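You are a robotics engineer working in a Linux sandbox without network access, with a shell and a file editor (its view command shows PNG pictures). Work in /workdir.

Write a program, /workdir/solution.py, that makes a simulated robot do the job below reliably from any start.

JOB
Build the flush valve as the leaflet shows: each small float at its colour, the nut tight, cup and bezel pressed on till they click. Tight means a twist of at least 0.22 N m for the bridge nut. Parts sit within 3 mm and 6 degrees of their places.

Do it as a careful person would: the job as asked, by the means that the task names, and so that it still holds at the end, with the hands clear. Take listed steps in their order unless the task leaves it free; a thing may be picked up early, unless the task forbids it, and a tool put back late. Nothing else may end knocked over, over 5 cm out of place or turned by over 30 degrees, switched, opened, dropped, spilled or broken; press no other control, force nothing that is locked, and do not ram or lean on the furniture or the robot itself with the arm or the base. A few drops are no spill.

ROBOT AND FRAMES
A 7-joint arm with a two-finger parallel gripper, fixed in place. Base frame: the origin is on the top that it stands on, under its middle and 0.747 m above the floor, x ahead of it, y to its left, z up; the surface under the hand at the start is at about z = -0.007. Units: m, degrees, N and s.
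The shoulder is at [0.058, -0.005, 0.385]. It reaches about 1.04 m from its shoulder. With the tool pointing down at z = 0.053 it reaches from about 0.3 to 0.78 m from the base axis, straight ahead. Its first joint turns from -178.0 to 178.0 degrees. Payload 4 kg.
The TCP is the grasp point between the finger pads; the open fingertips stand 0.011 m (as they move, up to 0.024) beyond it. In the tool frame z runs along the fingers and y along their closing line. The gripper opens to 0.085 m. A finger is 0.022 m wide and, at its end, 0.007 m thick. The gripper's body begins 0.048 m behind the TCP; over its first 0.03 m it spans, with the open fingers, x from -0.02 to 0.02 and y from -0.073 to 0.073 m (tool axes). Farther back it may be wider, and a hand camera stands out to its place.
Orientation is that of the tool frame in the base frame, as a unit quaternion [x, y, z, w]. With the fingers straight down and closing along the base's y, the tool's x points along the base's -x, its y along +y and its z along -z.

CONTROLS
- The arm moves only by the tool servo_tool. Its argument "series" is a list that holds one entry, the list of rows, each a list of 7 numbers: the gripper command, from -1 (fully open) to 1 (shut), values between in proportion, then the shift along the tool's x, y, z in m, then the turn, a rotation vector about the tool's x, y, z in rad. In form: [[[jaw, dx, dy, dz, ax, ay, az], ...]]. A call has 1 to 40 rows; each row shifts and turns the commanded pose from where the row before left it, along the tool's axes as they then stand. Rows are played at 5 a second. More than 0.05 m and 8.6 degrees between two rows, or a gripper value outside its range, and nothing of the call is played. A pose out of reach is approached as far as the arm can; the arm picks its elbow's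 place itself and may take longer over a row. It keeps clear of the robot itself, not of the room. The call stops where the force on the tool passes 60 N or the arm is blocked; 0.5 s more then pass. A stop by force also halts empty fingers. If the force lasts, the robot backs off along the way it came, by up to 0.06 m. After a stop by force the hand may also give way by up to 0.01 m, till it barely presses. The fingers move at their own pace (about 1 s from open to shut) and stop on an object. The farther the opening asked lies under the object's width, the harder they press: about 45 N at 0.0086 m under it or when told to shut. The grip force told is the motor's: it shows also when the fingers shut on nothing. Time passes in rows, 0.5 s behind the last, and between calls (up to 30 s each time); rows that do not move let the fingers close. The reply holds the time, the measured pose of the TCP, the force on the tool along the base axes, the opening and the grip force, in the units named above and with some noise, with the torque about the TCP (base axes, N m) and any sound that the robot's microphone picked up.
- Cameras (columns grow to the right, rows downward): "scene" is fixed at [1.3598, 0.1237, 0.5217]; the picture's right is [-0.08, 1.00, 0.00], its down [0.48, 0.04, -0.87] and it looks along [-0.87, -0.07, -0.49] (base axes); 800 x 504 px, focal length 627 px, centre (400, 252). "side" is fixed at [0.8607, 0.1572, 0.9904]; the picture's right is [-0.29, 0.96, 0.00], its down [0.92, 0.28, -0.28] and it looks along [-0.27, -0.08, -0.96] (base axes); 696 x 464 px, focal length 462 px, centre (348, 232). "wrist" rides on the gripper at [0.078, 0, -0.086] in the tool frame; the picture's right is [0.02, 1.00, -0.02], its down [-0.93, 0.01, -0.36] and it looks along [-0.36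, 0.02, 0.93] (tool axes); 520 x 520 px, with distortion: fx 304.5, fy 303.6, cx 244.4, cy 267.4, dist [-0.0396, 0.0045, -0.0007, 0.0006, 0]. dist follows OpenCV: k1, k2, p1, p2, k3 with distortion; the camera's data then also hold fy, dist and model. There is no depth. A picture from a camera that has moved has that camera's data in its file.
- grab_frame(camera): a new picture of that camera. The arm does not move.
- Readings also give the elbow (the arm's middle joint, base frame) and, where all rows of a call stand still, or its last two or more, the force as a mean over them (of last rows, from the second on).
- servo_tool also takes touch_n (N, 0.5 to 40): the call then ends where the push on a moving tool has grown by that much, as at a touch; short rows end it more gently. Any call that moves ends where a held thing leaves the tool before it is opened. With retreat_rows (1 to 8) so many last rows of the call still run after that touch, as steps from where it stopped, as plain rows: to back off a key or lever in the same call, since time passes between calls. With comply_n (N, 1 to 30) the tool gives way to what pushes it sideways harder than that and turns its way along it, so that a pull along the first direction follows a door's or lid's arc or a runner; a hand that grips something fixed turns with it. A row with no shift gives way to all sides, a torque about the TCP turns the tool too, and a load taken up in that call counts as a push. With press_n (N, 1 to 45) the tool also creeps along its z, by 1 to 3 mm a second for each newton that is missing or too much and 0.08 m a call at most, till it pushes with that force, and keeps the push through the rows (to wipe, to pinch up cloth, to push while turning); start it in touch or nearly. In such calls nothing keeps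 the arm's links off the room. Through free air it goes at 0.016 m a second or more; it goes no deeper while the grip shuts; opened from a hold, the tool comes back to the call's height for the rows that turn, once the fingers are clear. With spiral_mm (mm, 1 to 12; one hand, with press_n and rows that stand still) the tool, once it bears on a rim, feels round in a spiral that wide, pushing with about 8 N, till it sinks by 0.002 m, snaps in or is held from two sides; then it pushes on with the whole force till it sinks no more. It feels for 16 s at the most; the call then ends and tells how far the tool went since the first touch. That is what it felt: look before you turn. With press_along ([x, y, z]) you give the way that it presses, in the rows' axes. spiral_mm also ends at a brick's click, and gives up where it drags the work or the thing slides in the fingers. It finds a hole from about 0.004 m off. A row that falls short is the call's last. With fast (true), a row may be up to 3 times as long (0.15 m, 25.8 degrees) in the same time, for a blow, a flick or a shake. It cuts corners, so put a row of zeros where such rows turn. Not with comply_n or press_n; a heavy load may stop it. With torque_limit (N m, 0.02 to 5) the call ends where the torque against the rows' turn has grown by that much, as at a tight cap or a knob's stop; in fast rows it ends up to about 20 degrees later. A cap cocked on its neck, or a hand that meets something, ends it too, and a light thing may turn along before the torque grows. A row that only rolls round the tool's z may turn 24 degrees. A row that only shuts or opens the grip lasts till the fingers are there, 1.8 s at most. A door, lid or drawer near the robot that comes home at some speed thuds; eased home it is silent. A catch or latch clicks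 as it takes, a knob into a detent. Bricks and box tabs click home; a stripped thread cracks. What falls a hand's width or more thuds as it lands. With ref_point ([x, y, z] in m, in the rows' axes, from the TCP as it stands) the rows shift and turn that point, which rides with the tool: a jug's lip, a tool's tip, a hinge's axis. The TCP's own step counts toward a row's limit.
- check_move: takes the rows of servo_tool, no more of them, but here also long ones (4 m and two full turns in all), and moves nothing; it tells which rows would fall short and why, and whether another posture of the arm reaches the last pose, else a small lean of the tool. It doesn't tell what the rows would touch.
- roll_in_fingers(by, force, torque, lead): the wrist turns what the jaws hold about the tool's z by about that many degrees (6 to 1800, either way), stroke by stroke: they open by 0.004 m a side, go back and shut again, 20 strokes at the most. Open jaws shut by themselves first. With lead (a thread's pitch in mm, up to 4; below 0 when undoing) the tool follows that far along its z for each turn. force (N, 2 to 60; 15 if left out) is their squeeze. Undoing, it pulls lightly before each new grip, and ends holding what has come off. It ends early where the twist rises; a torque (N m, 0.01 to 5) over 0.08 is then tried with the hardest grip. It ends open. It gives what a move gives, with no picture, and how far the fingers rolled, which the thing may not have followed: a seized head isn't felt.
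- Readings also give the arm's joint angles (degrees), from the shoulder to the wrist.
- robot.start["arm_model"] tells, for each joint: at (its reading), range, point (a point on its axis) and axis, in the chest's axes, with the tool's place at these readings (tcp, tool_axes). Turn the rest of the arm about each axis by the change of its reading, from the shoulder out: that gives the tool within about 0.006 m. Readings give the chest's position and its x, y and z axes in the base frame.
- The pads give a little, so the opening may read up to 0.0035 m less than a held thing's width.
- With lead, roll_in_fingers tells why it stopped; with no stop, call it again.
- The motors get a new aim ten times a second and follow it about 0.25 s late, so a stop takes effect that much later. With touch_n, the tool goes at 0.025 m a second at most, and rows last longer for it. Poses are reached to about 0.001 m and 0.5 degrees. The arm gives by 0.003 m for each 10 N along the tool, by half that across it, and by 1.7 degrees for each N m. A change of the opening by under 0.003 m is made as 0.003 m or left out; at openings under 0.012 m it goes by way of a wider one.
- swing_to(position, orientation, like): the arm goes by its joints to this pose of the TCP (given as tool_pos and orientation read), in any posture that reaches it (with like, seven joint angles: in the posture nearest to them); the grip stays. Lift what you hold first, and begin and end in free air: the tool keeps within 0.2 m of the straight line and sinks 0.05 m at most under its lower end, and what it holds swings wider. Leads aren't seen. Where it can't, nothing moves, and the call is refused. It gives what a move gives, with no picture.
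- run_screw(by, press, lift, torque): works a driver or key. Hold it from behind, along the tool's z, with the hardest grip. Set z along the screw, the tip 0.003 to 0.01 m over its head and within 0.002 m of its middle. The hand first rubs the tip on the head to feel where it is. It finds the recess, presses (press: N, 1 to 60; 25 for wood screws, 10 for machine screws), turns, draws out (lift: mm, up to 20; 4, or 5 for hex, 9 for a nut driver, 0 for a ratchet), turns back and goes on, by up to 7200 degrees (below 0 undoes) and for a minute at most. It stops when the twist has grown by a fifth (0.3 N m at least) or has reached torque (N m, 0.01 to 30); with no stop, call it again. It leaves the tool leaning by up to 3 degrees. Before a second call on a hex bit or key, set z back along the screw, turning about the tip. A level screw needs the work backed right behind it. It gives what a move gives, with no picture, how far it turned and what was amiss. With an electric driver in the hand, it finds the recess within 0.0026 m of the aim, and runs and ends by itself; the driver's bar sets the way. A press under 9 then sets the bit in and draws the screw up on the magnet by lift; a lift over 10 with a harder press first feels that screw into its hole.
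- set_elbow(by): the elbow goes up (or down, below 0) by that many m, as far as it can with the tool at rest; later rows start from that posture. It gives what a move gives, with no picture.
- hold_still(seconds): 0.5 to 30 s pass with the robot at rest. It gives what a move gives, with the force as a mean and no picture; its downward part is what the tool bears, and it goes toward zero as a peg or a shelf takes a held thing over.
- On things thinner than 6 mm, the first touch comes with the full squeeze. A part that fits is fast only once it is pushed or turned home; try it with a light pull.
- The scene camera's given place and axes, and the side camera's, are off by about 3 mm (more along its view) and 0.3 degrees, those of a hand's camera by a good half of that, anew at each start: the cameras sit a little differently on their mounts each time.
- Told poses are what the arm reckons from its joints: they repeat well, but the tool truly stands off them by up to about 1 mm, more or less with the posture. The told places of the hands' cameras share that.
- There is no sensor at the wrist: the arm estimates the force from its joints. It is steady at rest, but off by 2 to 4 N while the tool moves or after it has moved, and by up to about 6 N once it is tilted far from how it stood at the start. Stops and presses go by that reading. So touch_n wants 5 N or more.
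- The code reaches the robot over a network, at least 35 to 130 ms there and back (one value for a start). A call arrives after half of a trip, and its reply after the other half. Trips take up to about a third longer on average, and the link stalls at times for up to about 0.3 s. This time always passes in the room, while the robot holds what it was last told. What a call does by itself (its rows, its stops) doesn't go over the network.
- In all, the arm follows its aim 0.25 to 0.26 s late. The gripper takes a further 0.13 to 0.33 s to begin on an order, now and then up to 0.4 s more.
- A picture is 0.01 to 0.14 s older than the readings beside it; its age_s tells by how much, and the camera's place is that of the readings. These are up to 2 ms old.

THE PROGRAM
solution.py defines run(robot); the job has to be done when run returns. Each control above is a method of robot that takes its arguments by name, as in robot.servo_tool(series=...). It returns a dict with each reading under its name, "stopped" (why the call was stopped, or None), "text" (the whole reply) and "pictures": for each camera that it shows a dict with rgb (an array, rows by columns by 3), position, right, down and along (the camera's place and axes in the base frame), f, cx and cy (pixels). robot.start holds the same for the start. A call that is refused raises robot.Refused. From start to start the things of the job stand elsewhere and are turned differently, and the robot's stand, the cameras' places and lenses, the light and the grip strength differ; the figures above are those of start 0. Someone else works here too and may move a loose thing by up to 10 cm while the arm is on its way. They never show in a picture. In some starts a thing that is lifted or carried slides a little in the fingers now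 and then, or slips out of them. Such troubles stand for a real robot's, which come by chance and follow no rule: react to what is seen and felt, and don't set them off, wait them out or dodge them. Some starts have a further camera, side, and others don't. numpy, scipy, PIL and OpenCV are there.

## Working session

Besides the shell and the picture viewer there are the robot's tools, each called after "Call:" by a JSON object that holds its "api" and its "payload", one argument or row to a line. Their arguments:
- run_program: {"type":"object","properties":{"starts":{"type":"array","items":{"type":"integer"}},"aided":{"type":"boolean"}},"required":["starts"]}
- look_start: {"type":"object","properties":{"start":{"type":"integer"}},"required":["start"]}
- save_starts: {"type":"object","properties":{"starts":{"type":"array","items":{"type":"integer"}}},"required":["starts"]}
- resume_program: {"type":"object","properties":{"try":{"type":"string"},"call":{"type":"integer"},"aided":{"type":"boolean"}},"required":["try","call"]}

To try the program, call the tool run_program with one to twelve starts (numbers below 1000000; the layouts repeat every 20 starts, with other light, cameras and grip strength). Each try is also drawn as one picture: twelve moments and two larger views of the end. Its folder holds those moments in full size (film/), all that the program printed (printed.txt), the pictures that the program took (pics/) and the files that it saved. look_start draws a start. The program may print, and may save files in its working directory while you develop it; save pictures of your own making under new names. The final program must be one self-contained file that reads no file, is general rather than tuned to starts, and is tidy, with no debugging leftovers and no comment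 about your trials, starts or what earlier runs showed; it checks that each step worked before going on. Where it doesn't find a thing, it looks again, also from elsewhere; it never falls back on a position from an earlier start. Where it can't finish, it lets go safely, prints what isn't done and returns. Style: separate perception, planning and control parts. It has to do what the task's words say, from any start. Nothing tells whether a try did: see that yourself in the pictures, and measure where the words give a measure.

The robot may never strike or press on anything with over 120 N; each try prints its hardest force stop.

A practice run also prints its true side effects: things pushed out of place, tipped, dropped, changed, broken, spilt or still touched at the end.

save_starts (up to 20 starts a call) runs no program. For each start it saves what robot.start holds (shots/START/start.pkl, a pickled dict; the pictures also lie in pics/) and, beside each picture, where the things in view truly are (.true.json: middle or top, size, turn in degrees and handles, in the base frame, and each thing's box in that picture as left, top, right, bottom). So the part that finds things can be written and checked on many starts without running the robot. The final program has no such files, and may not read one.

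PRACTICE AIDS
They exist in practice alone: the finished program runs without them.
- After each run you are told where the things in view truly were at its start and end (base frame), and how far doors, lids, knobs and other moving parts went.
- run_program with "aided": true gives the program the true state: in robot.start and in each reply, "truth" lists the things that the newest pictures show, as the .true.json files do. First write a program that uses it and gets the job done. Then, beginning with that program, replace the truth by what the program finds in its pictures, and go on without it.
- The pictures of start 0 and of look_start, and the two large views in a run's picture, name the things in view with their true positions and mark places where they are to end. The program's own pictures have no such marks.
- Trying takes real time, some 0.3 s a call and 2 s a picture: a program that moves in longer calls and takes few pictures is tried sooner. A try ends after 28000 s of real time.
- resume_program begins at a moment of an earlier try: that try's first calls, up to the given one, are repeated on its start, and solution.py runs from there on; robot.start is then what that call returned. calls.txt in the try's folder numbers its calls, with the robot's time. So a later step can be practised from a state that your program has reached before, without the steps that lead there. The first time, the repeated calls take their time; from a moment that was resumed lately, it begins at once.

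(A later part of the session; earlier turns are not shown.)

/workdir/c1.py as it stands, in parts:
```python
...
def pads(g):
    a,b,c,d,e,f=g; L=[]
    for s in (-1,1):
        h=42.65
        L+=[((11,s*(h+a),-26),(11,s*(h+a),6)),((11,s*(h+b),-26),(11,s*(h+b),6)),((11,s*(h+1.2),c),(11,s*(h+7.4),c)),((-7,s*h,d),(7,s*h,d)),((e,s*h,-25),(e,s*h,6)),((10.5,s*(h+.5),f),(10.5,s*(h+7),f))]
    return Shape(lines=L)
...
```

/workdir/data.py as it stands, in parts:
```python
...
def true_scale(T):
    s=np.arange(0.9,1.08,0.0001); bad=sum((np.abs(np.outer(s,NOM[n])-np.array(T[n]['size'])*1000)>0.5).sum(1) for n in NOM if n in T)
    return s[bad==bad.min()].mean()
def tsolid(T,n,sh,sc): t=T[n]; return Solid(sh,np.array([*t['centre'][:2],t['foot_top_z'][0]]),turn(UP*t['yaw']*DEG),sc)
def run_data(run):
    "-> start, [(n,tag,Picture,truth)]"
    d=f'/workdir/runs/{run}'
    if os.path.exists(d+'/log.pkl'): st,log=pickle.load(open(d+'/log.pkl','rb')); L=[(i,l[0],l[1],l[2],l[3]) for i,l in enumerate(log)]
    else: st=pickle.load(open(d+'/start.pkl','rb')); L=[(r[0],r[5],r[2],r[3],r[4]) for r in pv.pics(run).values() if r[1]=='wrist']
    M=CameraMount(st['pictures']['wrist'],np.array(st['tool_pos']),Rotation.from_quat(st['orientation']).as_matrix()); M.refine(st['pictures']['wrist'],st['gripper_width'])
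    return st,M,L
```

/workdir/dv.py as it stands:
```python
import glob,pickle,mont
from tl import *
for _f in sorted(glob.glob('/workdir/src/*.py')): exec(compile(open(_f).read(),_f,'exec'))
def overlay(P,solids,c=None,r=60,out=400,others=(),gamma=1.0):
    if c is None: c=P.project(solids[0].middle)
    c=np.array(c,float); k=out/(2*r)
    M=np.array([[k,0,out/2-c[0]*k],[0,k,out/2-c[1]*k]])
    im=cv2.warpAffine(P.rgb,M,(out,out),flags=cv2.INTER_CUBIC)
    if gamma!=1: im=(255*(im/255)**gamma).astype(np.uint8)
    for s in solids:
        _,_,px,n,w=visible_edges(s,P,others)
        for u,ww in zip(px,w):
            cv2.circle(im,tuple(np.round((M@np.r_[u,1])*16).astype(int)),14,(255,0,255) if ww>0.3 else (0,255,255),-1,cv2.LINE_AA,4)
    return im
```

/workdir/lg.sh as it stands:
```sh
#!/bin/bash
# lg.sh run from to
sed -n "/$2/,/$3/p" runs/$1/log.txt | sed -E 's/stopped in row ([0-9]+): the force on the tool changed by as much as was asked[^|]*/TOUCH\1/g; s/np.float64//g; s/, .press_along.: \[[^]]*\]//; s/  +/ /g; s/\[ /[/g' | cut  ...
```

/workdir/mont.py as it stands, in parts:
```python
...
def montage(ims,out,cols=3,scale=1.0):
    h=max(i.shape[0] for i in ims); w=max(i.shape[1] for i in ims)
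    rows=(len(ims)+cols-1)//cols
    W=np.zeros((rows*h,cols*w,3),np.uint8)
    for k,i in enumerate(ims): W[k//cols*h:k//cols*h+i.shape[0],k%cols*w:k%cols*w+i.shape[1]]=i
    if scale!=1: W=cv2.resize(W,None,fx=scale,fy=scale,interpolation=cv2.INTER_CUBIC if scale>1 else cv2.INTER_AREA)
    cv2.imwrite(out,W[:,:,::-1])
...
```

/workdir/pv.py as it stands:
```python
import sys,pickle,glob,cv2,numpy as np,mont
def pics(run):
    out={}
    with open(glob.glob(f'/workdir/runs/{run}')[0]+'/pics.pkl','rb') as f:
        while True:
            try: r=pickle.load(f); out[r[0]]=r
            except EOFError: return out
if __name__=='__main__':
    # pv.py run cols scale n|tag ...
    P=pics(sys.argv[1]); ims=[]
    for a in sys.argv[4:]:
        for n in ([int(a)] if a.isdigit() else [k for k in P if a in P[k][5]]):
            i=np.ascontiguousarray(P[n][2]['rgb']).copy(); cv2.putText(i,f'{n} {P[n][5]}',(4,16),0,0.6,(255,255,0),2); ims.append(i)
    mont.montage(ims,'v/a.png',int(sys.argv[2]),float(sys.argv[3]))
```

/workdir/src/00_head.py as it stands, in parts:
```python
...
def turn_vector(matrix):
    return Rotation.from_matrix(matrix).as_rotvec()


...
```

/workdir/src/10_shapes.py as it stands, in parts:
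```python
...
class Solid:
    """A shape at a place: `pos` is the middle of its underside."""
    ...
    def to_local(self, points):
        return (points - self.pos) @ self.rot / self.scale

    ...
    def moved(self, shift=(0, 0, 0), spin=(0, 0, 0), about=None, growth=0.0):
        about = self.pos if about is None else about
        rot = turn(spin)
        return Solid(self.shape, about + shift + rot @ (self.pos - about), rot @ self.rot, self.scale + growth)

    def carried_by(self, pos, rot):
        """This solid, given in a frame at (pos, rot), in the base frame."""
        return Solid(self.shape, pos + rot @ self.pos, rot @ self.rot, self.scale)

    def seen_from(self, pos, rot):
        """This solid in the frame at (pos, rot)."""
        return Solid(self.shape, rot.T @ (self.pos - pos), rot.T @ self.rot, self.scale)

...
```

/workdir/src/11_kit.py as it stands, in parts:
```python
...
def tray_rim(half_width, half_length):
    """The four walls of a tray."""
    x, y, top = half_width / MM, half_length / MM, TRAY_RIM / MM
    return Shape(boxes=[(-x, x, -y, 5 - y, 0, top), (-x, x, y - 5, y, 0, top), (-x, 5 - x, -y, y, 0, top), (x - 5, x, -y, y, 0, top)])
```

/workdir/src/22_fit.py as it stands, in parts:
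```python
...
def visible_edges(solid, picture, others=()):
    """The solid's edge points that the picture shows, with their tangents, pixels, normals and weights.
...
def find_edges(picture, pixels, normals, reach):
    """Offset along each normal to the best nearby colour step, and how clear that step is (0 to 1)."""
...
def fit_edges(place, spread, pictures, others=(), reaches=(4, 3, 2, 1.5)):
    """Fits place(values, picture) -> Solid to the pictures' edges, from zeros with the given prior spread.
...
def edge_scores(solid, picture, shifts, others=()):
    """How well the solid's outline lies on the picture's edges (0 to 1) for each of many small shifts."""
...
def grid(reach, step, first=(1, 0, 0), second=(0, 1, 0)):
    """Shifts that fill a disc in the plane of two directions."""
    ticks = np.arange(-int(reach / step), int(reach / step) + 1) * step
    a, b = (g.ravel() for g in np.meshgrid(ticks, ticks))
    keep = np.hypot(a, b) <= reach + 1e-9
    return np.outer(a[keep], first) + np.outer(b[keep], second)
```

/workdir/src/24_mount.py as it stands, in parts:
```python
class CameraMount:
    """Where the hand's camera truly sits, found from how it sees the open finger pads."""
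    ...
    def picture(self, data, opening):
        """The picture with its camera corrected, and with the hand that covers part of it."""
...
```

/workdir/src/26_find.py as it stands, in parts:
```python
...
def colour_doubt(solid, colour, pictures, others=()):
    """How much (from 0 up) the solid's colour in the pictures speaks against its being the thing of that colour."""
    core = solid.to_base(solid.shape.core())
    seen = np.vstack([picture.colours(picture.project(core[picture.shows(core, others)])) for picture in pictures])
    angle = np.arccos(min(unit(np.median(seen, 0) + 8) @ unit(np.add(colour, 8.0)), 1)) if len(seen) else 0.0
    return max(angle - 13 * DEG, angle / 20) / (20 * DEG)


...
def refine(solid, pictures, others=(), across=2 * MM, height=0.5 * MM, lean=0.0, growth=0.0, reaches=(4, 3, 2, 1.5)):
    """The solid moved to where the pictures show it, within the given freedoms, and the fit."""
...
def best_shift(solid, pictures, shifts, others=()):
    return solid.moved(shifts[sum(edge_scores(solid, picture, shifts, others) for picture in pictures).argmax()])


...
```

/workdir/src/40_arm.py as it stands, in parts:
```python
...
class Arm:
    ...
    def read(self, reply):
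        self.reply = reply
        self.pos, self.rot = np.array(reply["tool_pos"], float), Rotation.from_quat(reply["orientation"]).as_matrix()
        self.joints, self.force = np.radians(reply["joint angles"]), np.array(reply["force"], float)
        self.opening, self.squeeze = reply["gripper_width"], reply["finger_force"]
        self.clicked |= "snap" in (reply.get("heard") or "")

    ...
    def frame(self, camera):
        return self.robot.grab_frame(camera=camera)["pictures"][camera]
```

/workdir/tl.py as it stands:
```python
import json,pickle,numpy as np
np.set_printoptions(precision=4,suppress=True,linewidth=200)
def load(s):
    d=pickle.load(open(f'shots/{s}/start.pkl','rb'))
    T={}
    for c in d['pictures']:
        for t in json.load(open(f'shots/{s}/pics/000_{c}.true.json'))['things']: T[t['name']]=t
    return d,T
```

View /workdir/runs/015_start3/s.png

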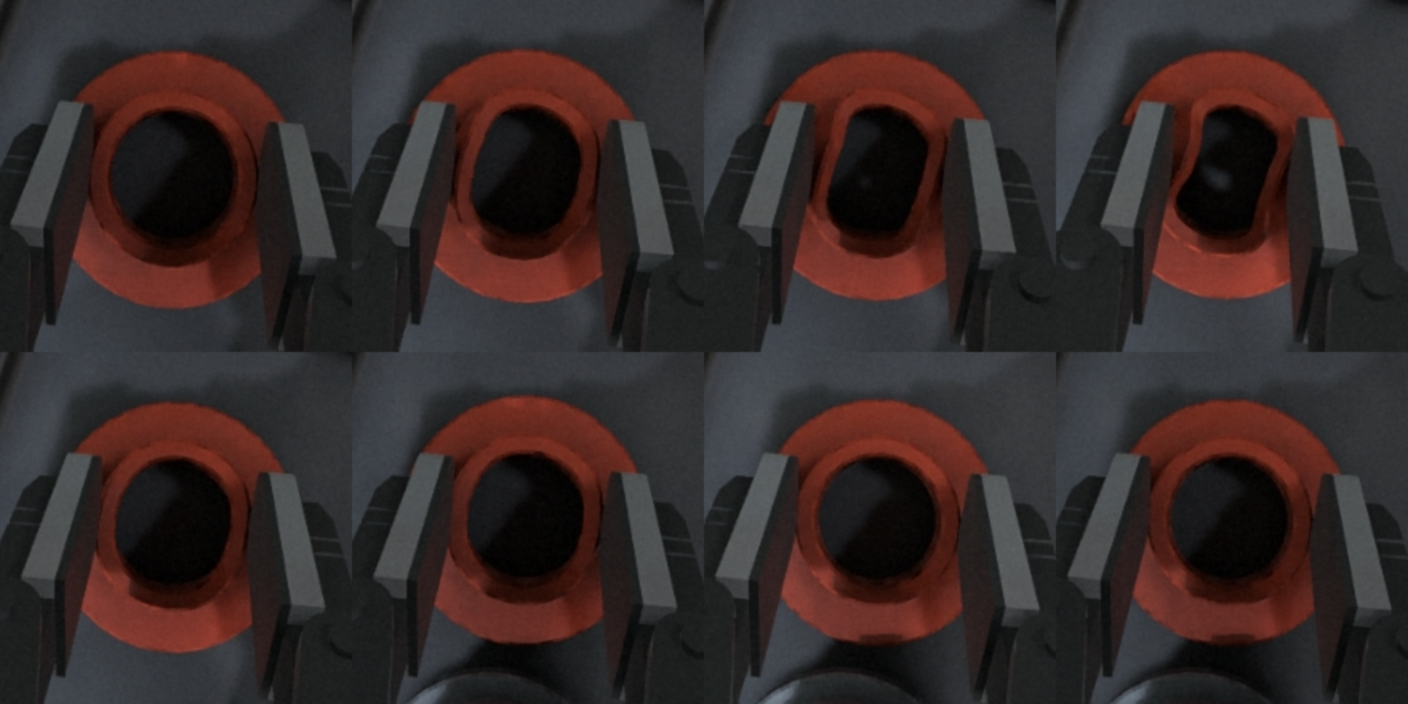

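```bash
cd /workdir && ./lg.sh 014_start5 "===== button bezel" "#540" 190 | grep -E "hold|felt|picture|touch_n" | sed 's/stopped in.*//' ; grep -h "SLID" runs/014_start[24]/log.txt runs/013*/log.txt | sed -E 's/ +/ /g'; cat > hv.py <<'E'
import sys
from dv import *
from pv import pics
def mk(rec):
    n,cam,pic,op,truth,tag,st=rec
    start=pickle.load(open(RUN+'/start.pkl','rb'))
    m=CameraMount(start['pictures']['wrist'],np.array(start['tool_pos']),Rotation.from_quat(start['orientation']).as_matrix()); m.eye,m.axes=st['mount']
    return m.picture(pic,op)
NAME={p.name:p for p in PARTS}
def place_of(st):
    pl=Workplace(); pl.table_z,pl.scale,pl.posts=st['table_z'],st['scale'],st['posts']
    pl.body=st['body'] and Solid(BODY,*st['body']); pl.loose={NAME[k]:Solid(NAME[k].shape,*v) for k,v in st['loose'].items()}; pl.fitted=[NAME[k] for k in st['fitted']]
    pl.trays=[Solid(tray_rim(*h),p,r) for h,p,r in st['trays']]; pl.fixtures+=[Obstacle(Solid(LEAFLET,*s),0.02) for s in st['leaflet']]
    return pl
def load(run):
    global RUN
    RUN=glob.glob('/workdir/runs/'+run)[0]; return pics(run)
if __name__=='__main__':
    R=load(sys.argv[1]); ims=[]
    ks=[k for k in R if any(a==str(k) or a in R[k][5] for a in sys.argv[2:])]
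    for k in ks:
        P=mk(R[k]); nxt=R[min(j for j in R if j>k)][6]['hold'] or R[k][6]['hold']
        if not nxt: continue
        s=Solid(NAME[nxt[0]].shape,*nxt[2]).carried_by(P.hand.pos,P.hand.rot)
        im=overlay(P,[s],r=90,out=380); cv2.putText(im,str(k),(4,16),0,0.6,(255,255,0),2); ims.append(im)
    mont.montage(ims,'v/a.png',4,1)
E
python3 hv.py 014_start5 "close_on button bezel" "put button bezel" "insert button bezel"
```

```text
 #443 picture pick button bezel t=797
 #445 picture pick button bezel t=799
 #447 servo touch_n=9 p [396.9 200.9 25.5] e [1.5 0.5 -0.3] F [0.9 2.4 -0.6] Mz -0.24 w 65.2/0 
 #449 picture close_on button bezel t=803
 #453 picture put button bezel t=810
hold True sup 0.71/0.84 SLID [-0.5 0.24 -0.74] 0.1 TRUE d[-0.1 -0.2 -0.5] tilt 0
 #455 picture put button bezel t=812
hold True sup 0.84/0.84 SLID [0.2 -0.12 1.61] -16.4 TRUE d[0. -0. -2.4] tilt 0
 #458 picture insert button bezel t=816
hold True sup 0.71/0.84 SLID [-0.4 0.34 0.36] 0.0 TRUE d[0.3 -0.2 -2.1] tilt 13
 #468 servo touch_n=6 p [558.3 -102. 199.2] e [1.2 0.2 -0.2] F [0.4 2.1 -2.2] Mz -0.26 w 52.0/23 
felt True part at [-1. -0.3 195.5]
 #469 servo touch_n=7 p [558. -102.8 193.2] e [0. 0. 0.] F [1. 2.7 -3. ] Mz -0.26 w 51.6/22 
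felt False part at [-0.8 0.6 189. ]
 #471 picture insert button bezel t=830
hold True sup 0.53/0.84 SLID [-0.55 0.34 -0.11] -0.1 TRUE d[0.1 0.1 -2.2] tilt 3
 #473 servo touch_n=6 p [558.3 -102.5 193.4] e [0. 0. 0.] F [1.3 1.8 -0.8] Mz -0.15 w 51.6/22 
felt False part at [-0.5 -0.1 189.1]
 #475 picture insert button bezel t=834
hold True sup 0.67/0.84 SLID [-0.21 0.31 1.23] -6.9 TRUE d[0.4 -0.6 -3.5] tilt 3
 #485 servo touch_n=6 p [557.6 -103.2 192.1] e [0. 0. 0.] F [-0.1 3.6 -3.2] Mz -0.34 w 51.6/22 
felt False part at [-1.4 1.5 190.2]
 #487 picture insert button bezel t=847
hold True sup 0.67/0.84 TRUE d[0.5 -0.9 -3.4] tilt 4
 #489 servo touch_n=6 p [557.8 -101.7 192.1] e [0. 0. 0.] F [0. 3.6 -2.3] Mz -0.29 w 51.6/22 
felt False part at [-1.4 -0.3 190.2]
 #491 picture insert button bezel t=851
hold True sup 0.69/0.84 TRUE d[0.6 -1.2 -3.2] tilt 4
 #501 servo touch_n=6 p [556.2 -102.8 190. ] e [0.1 -0.5 0.8] F [-1.1 3.4 0.6] Mz -0.18 w 51.6/22 
felt True part at [-0.1 1.5 187.9]
 #502 servo touch_n=7 p [556.2 -102.8 189.8] e [0. 0. 0.] F [-1. 2.8 -1.9] Mz -0.13 w 51.6/21 
felt False part at [-0.1 1.5 187.7]
 #504 picture insert button bezel t=865
hold True sup 0.59/0.84 TRUE d[0.3 -1.2 -3.3] tilt 4
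 #506 servo touch_n=6 p [557.3 -101.4 192.5] e [0. 0. 0.] F [-1.2 2.6 -2.8] Mz -0.25 w 51.6/22 
felt False part at [-0.9 -0.2 190.6]
 #508 picture insert button bezel t=869
hold True sup 0.67/0.84 SLID [0.01 0.07 -1.62] -0.3 TRUE d[0.7 -0.9 -1.8] tilt 4
 #518 servo touch_n=6 p [557.3 -103.1 191.1] e [1. -0.2 -0. ] F [0.4 3.8 -2.5] Mz -0.37 w 51.6/22 
felt True part at [-1.3 1.5 187.3]
 #519 servo touch_n=7 p [557.7 -103.3 189.7] e [0. 0. 0.] F [0.3 4.1 -3.5] Mz -0.42 w 51.6/21 
felt False part at [-1.8 1.6 185.8]
 #521 picture insert button bezel t=883
hold True sup 0.67/0.84 SLID [2.98 -1.61 -6.92] 9.3 TRUE d[-2.2 1.6 5.5] tilt 8
 #528 servo touch_n=6 p [556.8 -101.8 198.4] e [0. 0. 0.] F [0.4 3.4 -1.2] Mz -0.22 w 51.6/21 
felt False part at [-0.4 0.1 186. ]
 #530 picture insert button bezel t=892
hold True sup 0.61/0.84 TRUE d[-1.4 0.7 6.1] tilt 14
 #533 servo touch_n=6 p [557.6 -102.6 198.2] e [0. 0. 0.] F [-1. 3.2 2.8] Mz -0.26 w 51.6/20 
felt True part at [-0.9 0.4 185.7]
 #534 servo touch_n=7 p [558.1 -103. 185.4] e [0. 0. 0.] F [0.9 4. -1.6] Mz -0.21 w 51.2/20 
felt True part at [-1.4 0.7 171.8]
 #539 picture withdraw button bezel t=904
hold True sup 0.69/0.84 SLID [0.38 0. 0.07] -0.1 TRUE d[0.3 0.4 0.7] tilt 0
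hold True sup 0.86/0.75 SLID [-0.03 -0.54 -3.57] 1.0 TRUE d[1.1 0.2 4.1] tilt 1
hold True sup 0.69/0.83 SLID [-0.3 -0.37 -0.56] 0.3 TRUE d[0.5 0.8 1.7] tilt 0
hold True sup 0.79/0.83 SLID [-1.87 -0.11 -4.67] 6.2 TRUE d[0.8 2.5 0.8] tilt 7
hold True sup 0.63/0.64 SLID [-0.44 -0.01 0.17] 0.2 TRUE d[ 0.5 -0.2 -1.5] tilt 1
hold True sup 0.72/0.82 SLID [ 0.12 -0.92 -1.74] -0.9 TRUE d[0.3 0.3 0.8] tilt 0
hold True sup 0.83/0.77 SLID [ 0.85 -0.7 6.61] -1.2 TRUE d[ 0.4 -0.5 -7.9] tilt 0
hold True sup 0.74/0.77 SLID [-0.65 0.74 -5. ] -5.4 TRUE d[ 0.8 0.1 -2.3] tilt 1
hold True sup 0.88/0.82 SLID [ 0.24 -0.44 0.18] 0.6 TRUE d[-0.1 -0. -0.7] tilt 1
```

View /workdir/v/a.png

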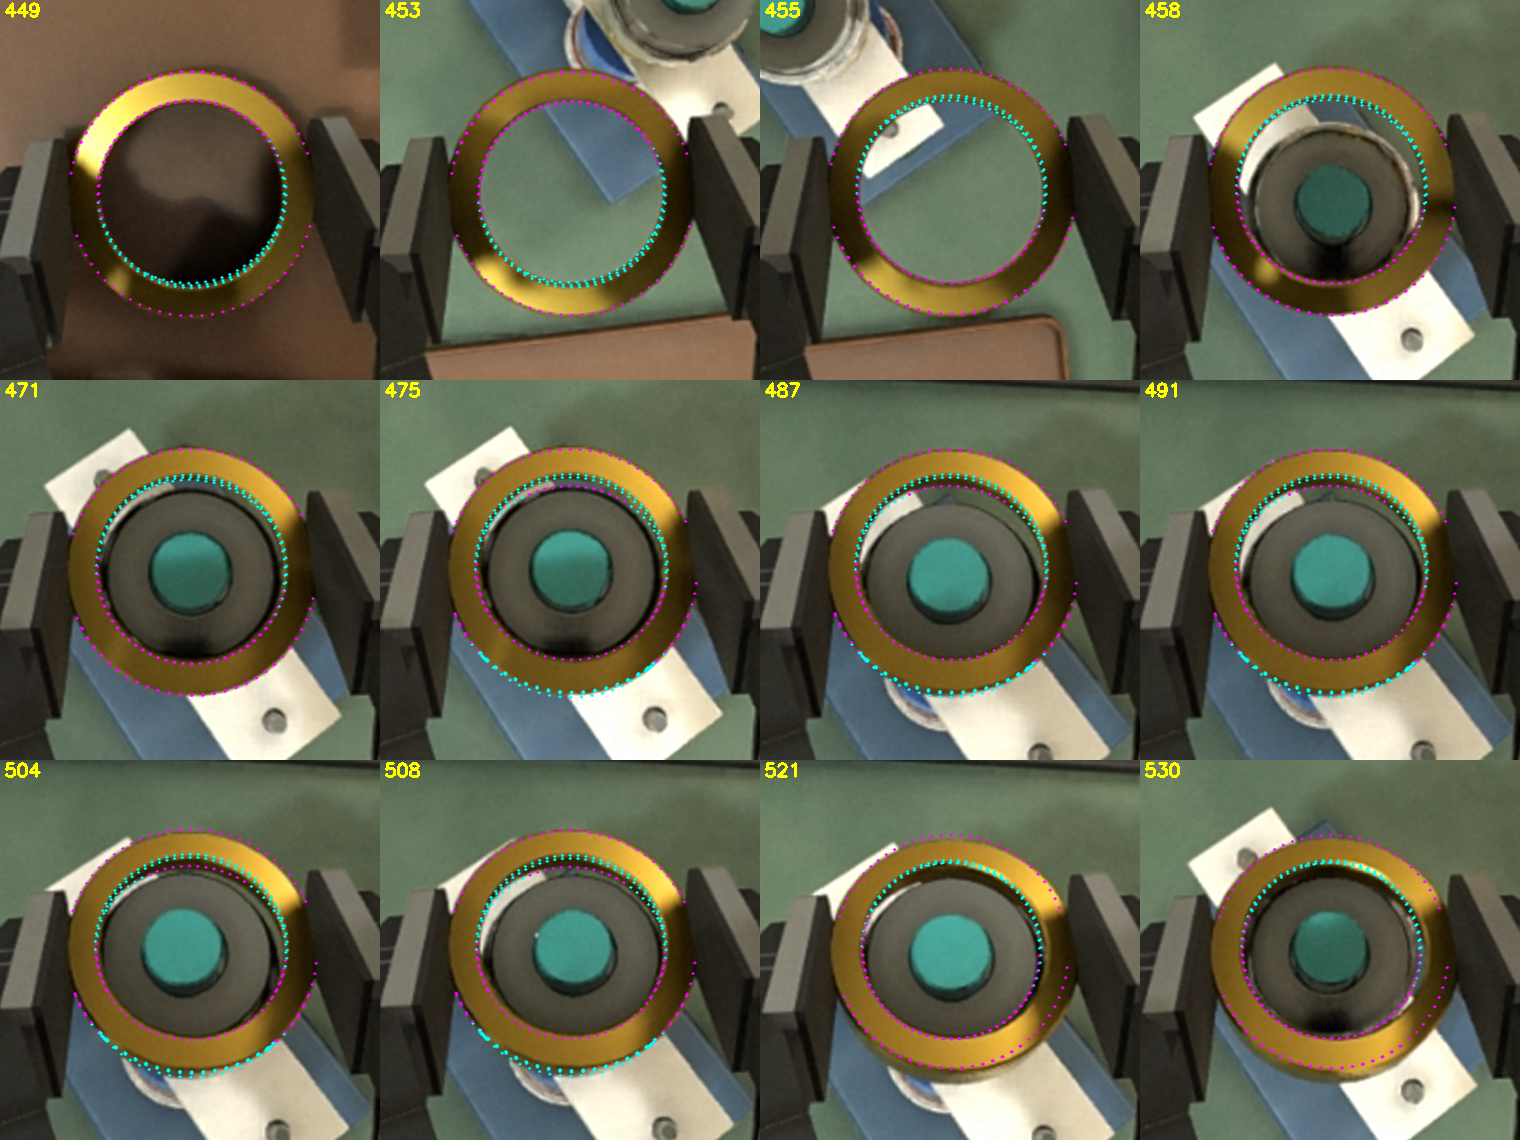

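```bash
cd /workdir && cat data.py; cat d5.py; for r in runs/014_start[245] runs/013*; do grep -E "^hold" $r/log.txt | sed -E 's/.*TRUE d//; s/ +/ /g; s/\[ /[/; s/ \]/]/; s/tilt /t/' | awk 'NR%3==1' | tr '\n' ' '; echo; done
```

```text
from dv import *
import pv,os
NOM={'flush valve body':(160,120,168),'valve bridge':(124,38,9),'main float':(52,52,40),'long float stop':(16,16,46),'valve seal':(56,56,13),'valve piston':(54,54,26),'button cup':(48,48,30),'half flush float':(30,30,28),'short float stop':(16,16,20),'bridge nut':(40,40,14)}
def true_scale(T):
    s=np.arange(0.9,1.08,0.0001); bad=sum((np.abs(np.outer(s,NOM[n])-np.array(T[n]['size'])*1000)>0.5).sum(1) for n in NOM if n in T)
    return s[bad==bad.min()].mean()
def tsolid(T,n,sh,sc): t=T[n]; return Solid(sh,np.array([*t['centre'][:2],t['foot_top_z'][0]]),turn(UP*t['yaw']*DEG),sc)
def run_data(run):
    "-> start, [(n,tag,Picture,truth)]"
    d=f'/workdir/runs/{run}'
    if os.path.exists(d+'/log.pkl'): st,log=pickle.load(open(d+'/log.pkl','rb')); L=[(i,l[0],l[1],l[2],l[3]) for i,l in enumerate(log)]
    else: st=pickle.load(open(d+'/start.pkl','rb')); L=[(r[0],r[5],r[2],r[3],r[4]) for r in pv.pics(run).values() if r[1]=='wrist']
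    M=CameraMount(st['pictures']['wrist'],np.array(st['tool_pos']),Rotation.from_quat(st['orientation']).as_matrix()); M.refine(st['pictures']['wrist'],st['gripper_width'])
    return st,M,L
from data import *
import sys
PN={p.name:p for p in PARTS}; ims=[]
for name in sys.argv[2:]:
  for run in [f'010_start{s}' for s in (11,13,14,15)]:
    st,M,L=run_data(run); sc=true_scale(L[2][4])
    n,tag,pd,op,T=[l for l in L if l[1]==sys.argv[1]+' '+name][-1]
    P=M.picture(pd,op); part=PN[name]; s=tsolid(T,name,part.shape,sc); s2,f=refine(s,[P],height=2*MM)
    im=overlay(P,[s2],r=105,out=460); cv2.putText(im,'%.2f'%f.support,(4,20),0,0.7,(255,255,0),2); ims.append(im)
mont.montage(ims,'v/a.png',4,1)
[0. 0.3 1.2] t1 [0.3 0.4 0.7] t0 [0.7 -0. 0.6] t0 [-0. 0.2 0.1] t1 [0.2 0.1 0.8] t0 [0.4 0.1 0.3] t0 [0.3 -0.5 1.1] t0 [0.9 0.4 0.1] t0 [0.7 0.2 1.] t1 [0.7 0.6 0.9] t0 [-0.3 0.5 1.3] t0 [0.4 -0.6 0.3] t1 [-0.4 0.5 1.] t0 [0.4 0.7 1.1] t4 
[0.6 -0.3 0.2] t1 [0.2 -0.2 -2.1] t1 [0.9 0.5 -0.1] t0 [0.2 -0.7 -1.] t0 [0.5 -0.8 -1.2] t0 [0.2 -0. -1.] t0 [0.6 -0.4 -1.] t0 [0.8 2.5 0.8] t7 [0.3 0.2 -0.4] t0 [0.3 0.5 0.8] t0 [0.8 -0.2 -0.2] t0 [0.2 -0.5 -1.5] t1 [0.3 0.3 0.8] t0 
[-0.2 0.9 -0.2] t1 [0.5 0.6 -0.9] t0 [-0.6 -0.1 -1.6] t0 [-0. -0.3 -0.7] t0 [-0.3 -0.3 -0.9] t0 [-0.3 0.7 -0.2] t0 [-0.4 0.4 -1.2] t0 [-0.4 0.5 -0.1] t0 [0.1 0. -0.1] t0 [0.3 0.7 -0.2] t0 [-0.4 0.1 -0.8] t0 [0.2 0.3 -0.8] t1 [-0.1 -0.2 -0.5] t0 [0.1 0.1 -2.2] t3 [0.6 -1.2 -3.2] t4 [-2.2 1.6 5.5] t8 
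[-0. 0. -0.7] t0 [0.3 0.1 -0.6] t0 [-0.2 0. -0.2] t0 [0.4 -0.5 -7.9] t0 [0.1 -0.5 -1.1] t1 [0.5 0.1 -0.6] t0 [0.4 -0.2 -1.1] t0 [0.2 0.1 -0.2] t0 [0.7 0. -0.5] t0 
[0.8 0.6 0.6] t1 [0.2 0.8 -1.] t0 [0.2 0.6 -0.3] t0 [-0.1 -0. -0.7] t1 [-0.1 -0.1 -0.6] t0 [-0.1 0.6 -1.3] t0 [0.2 0.6 -0.6] t0 [0.3 0.4 0.] t0 
```

```bash
cd /workdir && cat > h0.py <<'E'
# builds hold sequences: cache/holds.pkl = [(run, part, scale, [(n, picdata, opening, truth)], mount)]
from data import *
import sys
PN={p.name:p for p in PARTS}; out=[]
for run in sorted(os.listdir('runs')):
    if run[:3] not in ('005','009','010') and not (run[:3]>='013' and os.path.exists(f'runs/{run}/pics.pkl')): continue
    st,M,L=run_data(run)
    if len(L)<5 or not L[2][4]: continue
    sc=true_scale(L[-1][4]); cur=None
    for n,tag,pd,op,T in L[:4]:
        if op>0.0844: M.refine(pd,op)
    for n,tag,pd,op,T in L:
        kind,_,name=tag.partition(' ')
        if kind in('shut','close_on') and name in PN: cur=(run,name,sc,[],(M.told_eye,M.told_axes,M.eye,M.axes)); out.append(cur); op0=op
        if cur and abs(op-op0)>0.002: cur=None
        if cur and cur[1] in T: cur[3].append((n,tag,pd,op,T[cur[1]]))
out=[c for c in out if len(c[3])>1]
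for c in out:
    for k,r in enumerate(c[3]): r[2]['rgb']=cv2.imencode('.png',r[2]['rgb'])[1]
os.makedirs('cache',exist_ok=True); pickle.dump(out,open('cache/holds.pkl','wb')); print(len(out),sum(len(c[3]) for c in out))
E
cat > hl.py <<'E'
from data import *
PN={p.name:p for p in PARTS}
def holds(sel=lambda c:True):
    for c in pickle.load(open('/workdir/cache/holds.pkl','rb')):
        if not sel(c): continue
        run,name,sc,seq,m=c; M=CameraMount.__new__(CameraMount); M.told_eye,M.told_axes,M.eye,M.axes=m
        Ps=[M.picture({**pd,'rgb':cv2.imdecode(pd['rgb'],1)},op) for n,tag,pd,op,t in seq]
        s,_=refine(best_shift(tsolid({name:seq[0][4]},name,PN[name].shape,sc),[Ps[0]],grid(2*MM,0.4*MM)),[Ps[0]],across=MM,height=0.0)
        yield run,PN[name],s,Ps,seq
def tmove(Ps,seq,k):
    "true slide in base axes"
    a,b=(Ps[i].hand.to_local(np.array(seq[i][4]['centre'])) for i in (0,k)); return b-a
E
cat > h1.py <<'E'
from hl import *
np.set_printoptions(precision=1,suppress=True); S=[]
for run,part,s,Ps,seq in holds():
    loc,_,px,nr,w=visible_edges(s,Ps[0]); o0,c0=find_edges(Ps[0],px,nr,2); row=[]
    for k,P in enumerate(Ps[1:],1):
        o1,c1=find_edges(P,px+nr*o0[:,None],nr,3); ww=w*c0
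        row.append(ww@((np.abs(o1)<0.7)*np.minimum(3*c1,1))/ww.sum())
    S.append(row[0])
    if row[0]<0.62: print(run,part.name,seq[1][0],' '.join('%.2f'%r for r in row[:4]),tmove(Ps,seq,1)/MM,'tilt',seq[1][4]['tilt'],'g',(-UP@Ps[1].hand.rot)[[0,2]])
print(np.histogram(S,np.arange(0,1.05,0.1))[0])
E
python3 h0.py && python3 h1.py
```

```text
152 702
009_start0 valve seal 20 0.46 0.38 0.40 0.07 [ 0.3 -0.2  1.4] tilt 1 g [-0.6  0.8]
009_start1 valve piston 51 0.57 0.53 0.61 0.28 [-0.5 -0.2 -0.4] tilt 0 g [-0.5  0.9]
009_start1 long float stop 140 0.56 0.67 0.58 0.48 [-0.7 -1.  -0.3] tilt 1 g [-0.5  0.9]
010_start10 valve seal 19 0.46 0.33 0.42 0.23 [-0.4 -0.5 -0.2] tilt 1 g [-0.5  0.9]
010_start11 valve piston 44 0.59 0.59 0.56 0.35 [-0.7 -0.8  0.5] tilt 0 g [-0.5  0.9]
010_start11 short float stop 99 0.61 0.59 0.66 0.48 [-0.5  0.4  0.5] tilt 0 g [-0.5  0.9]
010_start11 button cup 278 0.27 0.19 0.25 0.24 [-4.3 -0.8 -0.1] tilt 1 g [-0.2  1. ]
010_start11 ring button 317 0.23 0.19 0.26 0.22 [-1.6  0.8 -0.3] tilt 2 g [-0.5  0.9]
010_start12 valve seal 19 0.33 0.34 0.39 0.27 [ 0.5 -0.1  1. ] tilt 0 g [-0.6  0.8]
010_start12 valve piston 52 0.60 0.22 0.33 0.05 [0.6 0.8 0.3] tilt 0 g [-0.6  0.8]
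010_start12 main float 77 0.21 0.24 0.23 0.18 [-0.3  0.1 -0.1] tilt 0 g [-0.5  0.9]
010_start12 half flush float 190 0.60 0.55 0.52 0.47 [ 0.4 -0.  -1. ] tilt 0 g [-0.5  0.9]
010_start12 button cup 274 0.58 0.60 0.59 0.60 [-0.   0.3  0.6] tilt 2 g [-0.2  1. ]
010_start12 ring button 312 0.41 0.41 0.35 0.50 [0.  0.1 0. ] tilt 1 g [-0.5  0.9]
010_start13 short float stop 118 0.57 0.60 0.62 0.31 [-1.  -0.6  0.5] tilt 0 g [-0.5  0.9]
010_start13 half flush float 207 0.58 0.67 0.60 0.41 [-0.8 -0.7  0.1] tilt 0 g [-0.5  0.9]
010_start13 ring button 339 0.30 0.34 0.42 0.61 [ 0.5 -0.1 -0.6] tilt 0 g [-0.5  0.9]
010_start14 valve seal 20 0.61 0.57 0.48 0.39 [0.8 0.2 0.9] tilt 0 g [-0.6  0.8]
010_start14 valve piston 53 0.60 0.64 0.63 0.27 [0.4 0.3 0.3] tilt 0 g [-0.5  0.9]
010_start14 main float 82 0.60 0.65 0.67 0.30 [ 0.4  0.3 -0.3] tilt 0 g [-0.5  0.9]
010_start14 short float stop 108 0.38 0.62 0.55 0.33 [ 0.2  0.2 -0.1] tilt 0 g [-0.5  0.9]
010_start14 full flush float 166 0.08 0.03 0.07 0.10 [-0.  -0.5 -2.8] tilt 1 g [-0.3  0.9]
010_start14 ring button 312 0.37 0.42 0.39 0.54 [ 0.1 -0.6 -0.7] tilt 0 g [-0.5  0.9]
010_start15 valve seal 19 0.49 0.38 0.44 0.10 [-0.7  0.5  0.4] tilt 1 g [-0.5  0.9]
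010_start15 valve piston 47 0.50 0.43 0.41 0.19 [-0.7 -0.2  0.1] tilt 1 g [-0.5  0.9]
010_start15 half flush float 182 0.43 0.46 0.56 0.47 [-0.2  0.7 -0.1] tilt 0 g [-0.5  0.9]
010_start15 ring button 309 0.55 0.67 0.55 0.63 [0.5 0.6 1.1] tilt 0 g [-0.5  0.9]
010_start15 centre button 340 0.47 0.47 0.68 0.77 [-1.5 -0.1  1.6] tilt 0 g [-0.5  0.9]
010_start15 button bezel 371 0.22 0.51 0.45 0.63 [-0.7  0.4  0.3] tilt 0 g [-0.5  0.9]
013_start1 valve seal 35 0.50 0.55 0.56 [-1.1 -0.2  0.5] tilt 0 g [-0.5  0.9]
013_start1 long float stop 162 0.45 0.54 0.53 [ 0.1 -0.2 -0.2] tilt 1 g [-0.5  0.9]
013_start1 half flush float 231 0.58 0.60 0.55 [-0.7 -0.4  0.5] tilt 0 g [-0.5  0.9]
013_start16 valve seal 35 0.50 0.49 0.53 [ 0.8  0.  -0.2] tilt 1 g [-0.6  0.8]
013_start16 short float stop 134 0.31 0.42 0.37 [-0.6 -0.7 -0.7] tilt 1 g [-0.5  0.9]
014_start2 valve seal 33 0.48 0.54 0.50 [-0.6  0.2 -1. ] tilt 1 g [-0.6  0.8]
014_start2 valve piston 69 0.61 0.63 0.64 [0.2 0.8 0.2] tilt 0 g [-0.7  0.7]
014_start2 ring button 389 0.53 0.67 0.49 [ 0.2 -0.9  0.2] tilt 0 g [-0.5  0.9]
014_start2 button bezel 454 0.51 0.44 0.46 0.50 [-0.2 -0.6 -0.8] tilt 0 g [-0.5  0.9]
014_start3 valve seal 35 0.04 [128.4 -62.3 339.2] tilt 0 g [-0.6  0.8]
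014_start3 valve seal 70 0.09 [-49.5 253.3 199.1] tilt 180 g [-0.6  0.8]
014_start4 long float stop 162 0.61 0.56 0.59 [-1.5  0.7 -0.5] tilt 0 g [-0.5  0.9]
014_start4 valve bridge 263 0.08 0.13 0.09 [1.9 0.1 3.1] tilt 7 g [0.3 0.9]
014_start4 ring button 400 0.47 0.45 0.42 [ 0.7 -0.4  0. ] tilt 0 g [-0.5  0.9]
014_start4 button bezel 478 0.55 0.57 0.57 [-0.7 -0.3 -0.3] tilt 0 g [-0.3  0.9]
014_start5 valve seal 33 0.37 0.39 0.40 [ 0.2 -0.4  0.5] tilt 1 g [-0.6  0.8]
014_start5 valve piston 64 0.62 0.60 0.55 [ 0.4 -0.9 -0.1] tilt 0 g [-0.5  0.9]
014_start5 short float stop 123 0.58 0.65 0.58 [-0.8  0.9  0.5] tilt 0 g [-0.2  1. ]
014_start5 long float stop 152 0.59 0.65 0.70 [0.9 0.2 0.5] tilt 0 g [-0.3  0.9]
014_start5 full flush float 188 0.59 0.66 0.70 [-0.2 -0.4 -1. ] tilt 0 g [-0.3  0.9]
014_start5 half flush float 221 0.55 0.72 0.66 [-0.5  0.6 -0.3] tilt 0 g [-0.3  0.9]
014_start5 ring button 386 0.48 0.55 0.45 [0.2 0.7 0. ] tilt 0 g [-0.5  0.9]
014_start5 button bezel 453 0.40 0.34 0.50 0.42 [ 0.1  0.2 -0.1] tilt 0 g [-0.5  0.9]
[ 4  0  5  5 13 17 28 42 28 10]
```

```bash
cd /workdir && cat > src/28_hold.py <<'E'


class Hold:
    """A part between the pads. `solid` is its place in the tool frame, kept up to date if it slides.

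    A fit in the hand alone is a little off, so `looks` keeps such a fit and only a clear change of it counts.
    """

    def __init__(self, part, solid, picture):
        self.part, self.solid = part, solid.seen_from(picture.hand.pos, picture.hand.rot)
        self.looks, self.support = self.fit(self.solid, picture, 0.5)

    @staticmethod
    def fit(guess, picture, freedom):
        """The guess slid and swung between the pads to where the picture shows it, and its support."""
        def slid(values):
            return guess.moved(values[:3], (0, values[3], 0), guess.middle)

        fit = fit_edges(lambda values, _: slid(values).carried_by(picture.hand.pos, picture.hand.rot),
                        np.array([MM, 0.05 * MM, MM, DEG]) * freedom, [picture], reaches=(3, 2, 1.5, 1.5))
        return slid(fit.values), fit.support

    def slides(self, picture):
        """Places that the part may have slid to, each with its merit; the farther, the less likely."""
        hand = picture.hand
        shifts = grid(14 * MM, 0.7 * MM, hand.rot[:, 0], hand.rot[:, 2])
        for swing in np.arange(-24, 25, 4) * DEG:
            guess = self.looks.moved(spin=(0, swing, 0), about=self.looks.middle).carried_by(hand.pos, hand.rot)
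            scores = edge_scores(guess, picture, shifts) - 8 * np.linalg.norm(shifts, axis=1)
            looks, support = self.fit(guess.moved(shifts[scores.argmax()]).seen_from(hand.pos, hand.rot), picture, 0.5)
            shift, swing = looks.middle - self.looks.middle, turn_vector(looks.rot @ self.looks.rot.T)
            yield support - 12 * np.linalg.norm(shift) - 0.5 * np.linalg.norm(swing), shift, swing

    def follow(self, picture):
        """Follows the part if it has slid. Returns whether it is still in the hand."""
        _, support = self.fit(self.looks, picture, 0.1)
        if support < 0.85 * self.support:
            merit, shift, swing = max(self.slides(picture), key=lambda slide: slide[0])
            if merit > support + 0.08:
                support = merit
                self.solid, self.looks = (solid.moved(shift, swing, solid.middle) for solid in (self.solid, self.looks))
        shown = self.looks.carried_by(picture.hand.pos, picture.hand.rot)
        return support - colour_doubt(shown, self.part.colour, [picture]) > 0.25 * self.support
E
cat > h2.py <<'E'
from hl import *
import sys,time
np.set_printoptions(precision=1,suppress=True); rng=np.random.default_rng(0); E={}; half=int(sys.argv[1]); t0=time.time()
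for i,(run,part,s,Ps,seq) in enumerate(holds()):
    H=Hold(part,s,Ps[0]); s0=H.solid; real=False
    for k,P in enumerate(Ps[1:4],1):
        pre=H.solid; ok=H.follow(P)
        if pre is not H.solid or not ok:
            real=True
            if half==0: print(run,part.name,seq[k][0],seq[k][1][:6],ok,(H.solid.middle-s0.middle)/MM,'%.1f'%(turn_vector(H.solid.rot@s0.rot.T)[1]/DEG),'true',tmove(Ps,seq,k)/MM,seq[k][4]['tilt'],'sup %.2f->%.2f / %.2f'%(H.fit(pre,P,0.1)[1],H.fit(H.looks,P,0.1)[1],H.support))
    if real or half==0: continue
    for rep in range(2):
        H2=copy.copy(H); a=rng.uniform(0,6.28); d=rng.uniform(1,5)*MM*np.array([np.cos(a),0,np.sin(a)]); sw=(0,rng.normal()*4*DEG,0)
        H2.solid,H2.looks=(x.moved(d,sw,x.middle) for x in (H.solid,H.looks))
        for P in Ps[1:4]: H2.follow(P)
        e=(H2.solid.pos-s0.pos)@s0.rot/MM; E.setdefault(part.name,[]).append((np.hypot(*e[:2]),abs(e[2]),abs(turn_vector(H2.solid.rot@s0.rot.T)[1]/DEG)))
for n,e in E.items(): print(n,len(e),'med',np.median(e,0),'p85',np.percentile(e,85,axis=0),'max',np.max(e,0))
print(time.time()-t0)
E
python3 h2.py 0 > /tmp/a & python3 h2.py 1 > /tmp/b; wait; cat /tmp/a /tmp/b
```

```text
009_start0 long float stop 157 over l True [-1.4  0.   0.7] -16.0 true [-2.   0.3 -2.6] 22 sup 0.34->0.72 / 0.73
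010_start10 valve seal 19 sight  True [0.1 0.  0.7] -0.3 true [-0.4 -0.5 -0.2] 1 sup 0.59->0.77 / 0.73
010_start10 valve piston 49 sight  True [ 0.6  0.  -0.8] -0.5 true [-0.2  0.5  0.3] 0 sup 0.71->0.88 / 0.93
010_start11 valve seal 19 sight  True [-0.1  0.   0.6] 0.2 true [-1.2  0.4  0.5] 0 sup 0.51->0.61 / 0.63
010_start11 button cup 278 sight  True [-3.7 -0.   1. ] 0.1 true [-4.3 -0.8 -0.1] 1 sup 0.34->0.77 / 0.71
010_start11 ring button 317 sight  True [-1.6  0.   0.2] 0.2 true [-1.6  0.8 -0.3] 2 sup 0.45->0.80 / 0.83
010_start11 ring button 329 over r True [-1.4  0.   0.4] 3.8 true [-0.9  0.1 -1. ] 2 sup 0.64->0.75 / 0.83
010_start12 valve seal 19 sight  True [ 2.2  0.  -0.5] 0.1 true [ 0.5 -0.1  1. ] 0 sup 0.26->0.37 / 0.41
010_start12 valve piston 54 sight  True [ 0.   0.  -1.2] 0.2 true [ 0.  -0.1  0. ] 0 sup 0.43->0.62 / 0.77
010_start12 main float 77 sight  True [-0.7  0.  -0.5] 0.1 true [-0.3  0.1 -0.1] 0 sup 0.25->0.85 / 0.85
010_start12 button cup 274 sight  True [-0.2  0.   0.3] -3.7 true [-0.   0.3  0.6] 2 sup 0.39->0.58 / 0.73
010_start12 button cup 276 sight  True [-0.7  0.   0.7] -3.1 true [0.  0.3 0.5] 2 sup 0.54->0.60 / 0.73
010_start12 centre button 358 over c True [-2.7  0.  -0.7] -8.0 true [0.2 0.9 0.2] 1 sup 0.53->0.93 / 0.94
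010_start14 full flush float 166 sight  True [-1.2 -0.  -1.9] 0.5 true [-0.  -0.5 -2.8] 1 sup 0.13->0.85 / 0.87
010_start15 valve seal 21 sight  True [ 0.8  0.  -0.1] -0.3 true [0.3 0.1 0.5] 1 sup 0.56->0.77 / 0.78
010_start15 valve piston 47 sight  True [-0.1 -0.  -0.7] 0.0 true [-0.7 -0.2  0.1] 1 sup 0.49->0.79 / 0.71
010_start15 centre button 340 sight  True [-1.5 -0.   1.3] 0.1 true [-1.5 -0.1  1.6] 0 sup 0.53->0.88 / 0.78
010_start15 button bezel 371 sight  True [ 1.9 -0.  -2. ] 3.7 true [-0.7  0.4  0.3] 0 sup 0.57->0.71 / 0.89
013_start1 valve seal 35 put va True [-0.1  0.   0.6] -0.1 true [-1.1 -0.2  0.5] 0 sup 0.64->0.74 / 0.81
013_start1 short float stop 136 insert True [-1.6  0.   2.7] -0.1 true [0.3 1.  0. ] 1 sup 0.54->0.79 / 0.78
013_start16 short float stop 134 put sh True [-0.7 -0.  -0.1] 0.3 true [-0.6 -0.7 -0.7] 1 sup 0.52->0.89 / 0.82
014_start2 button bezel 454 put bu True [-0.3 -0.   0.1] 0.1 true [-0.2 -0.6 -0.8] 0 sup 0.52->0.63 / 0.84
014_start2 button bezel 456 put bu True [ 0.6 -0.  -0.4] -0.1 true [-1.   0.3 -0.2] 0 sup 0.50->0.72 / 0.84
014_start3 valve seal 35 put va False [0. 0. 0.] 0.0 true [128.4 -62.3 339.2] 0 sup 0.04->0.04 / 0.53
014_start3 valve seal 70 put va False [0. 0. 0.] 0.0 true [-49.5 253.3 199.1] 180 sup 0.16->0.15 / 0.58
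014_start4 valve bridge 263 put va True [ 3.5 -0.   0. ] 7.6 true [1.9 0.1 3.1] 7 sup 0.10->0.58 / 0.83
014_start4 button bezel 478 put bu True [-0.5 -0.   0.2] 0.2 true [-0.7 -0.3 -0.3] 0 sup 0.62->0.69 / 0.79
014_start5 short float stop 123 put sh True [-0.1 -0.   0.7] -0.1 true [-0.8  0.9  0.5] 0 sup 0.48->0.72 / 0.70
014_start5 button bezel 453 put bu True [-0.4 -0.  -0.4] 0.2 true [ 0.1  0.2 -0.1] 0 sup 0.61->0.70 / 0.85
34.255669593811035
valve seal 16 med [0.2 0.3 1.6] p85 [0.3 1.3 2.6] max [0.6 1.6 4.9]
valve piston 20 med [0.2 0.4 0.8] p85 [0.4 0.7 1.6] max [0.5 0.8 1.9]
main float 24 med [0.2 0.2 0.3] p85 [0.4 0.4 0.7] max [1.1 1.4 1.2]
short float stop 20 med [0.3 1.2 0.5] p85 [1.1 3.3 2.4] max [1.7 5.2 6. ]
full flush float 24 med [0.4 0.5 0.8] p85 [1.  1.  2.4] max [3.  2.8 7.1]
half flush float 26 med [0.4 0.8 0.7] p85 [1.5 1.3 2.3] max [3.5 1.8 7.8]
valve bridge 22 med [0.3 0.4 0.3] p85 [1.1 1.  0.6] max [1.7 1.2 1.2]
bridge nut 22 med [0.7 0.8 1.2] p85 [1.1 1.1 2. ] max [2.2 2.3 2.3]
button cup 16 med [0.7 0.7 1.8] p85 [1.4 1.5 3.2] max [2.4 1.9 4.8]
ring button 18 med [0.2 0.8 0.8] p85 [0.6 2.3 1.4] max [1.4 2.6 1.5]
long float stop 24 med [0.6 1.6 1. ] p85 [5.  3.9 6.5] max [7.9 5.4 9.3]
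centre button 12 med [3.3 1.3 5.4] p85 [3.9 2.7 6.2] max [ 7.   3.3 11. ]
button bezel 8 med [0.4 0.5 0.6] p85 [1.  1.3 1.1] max [1.4 1.9 1.3]
142.10300612449646
```

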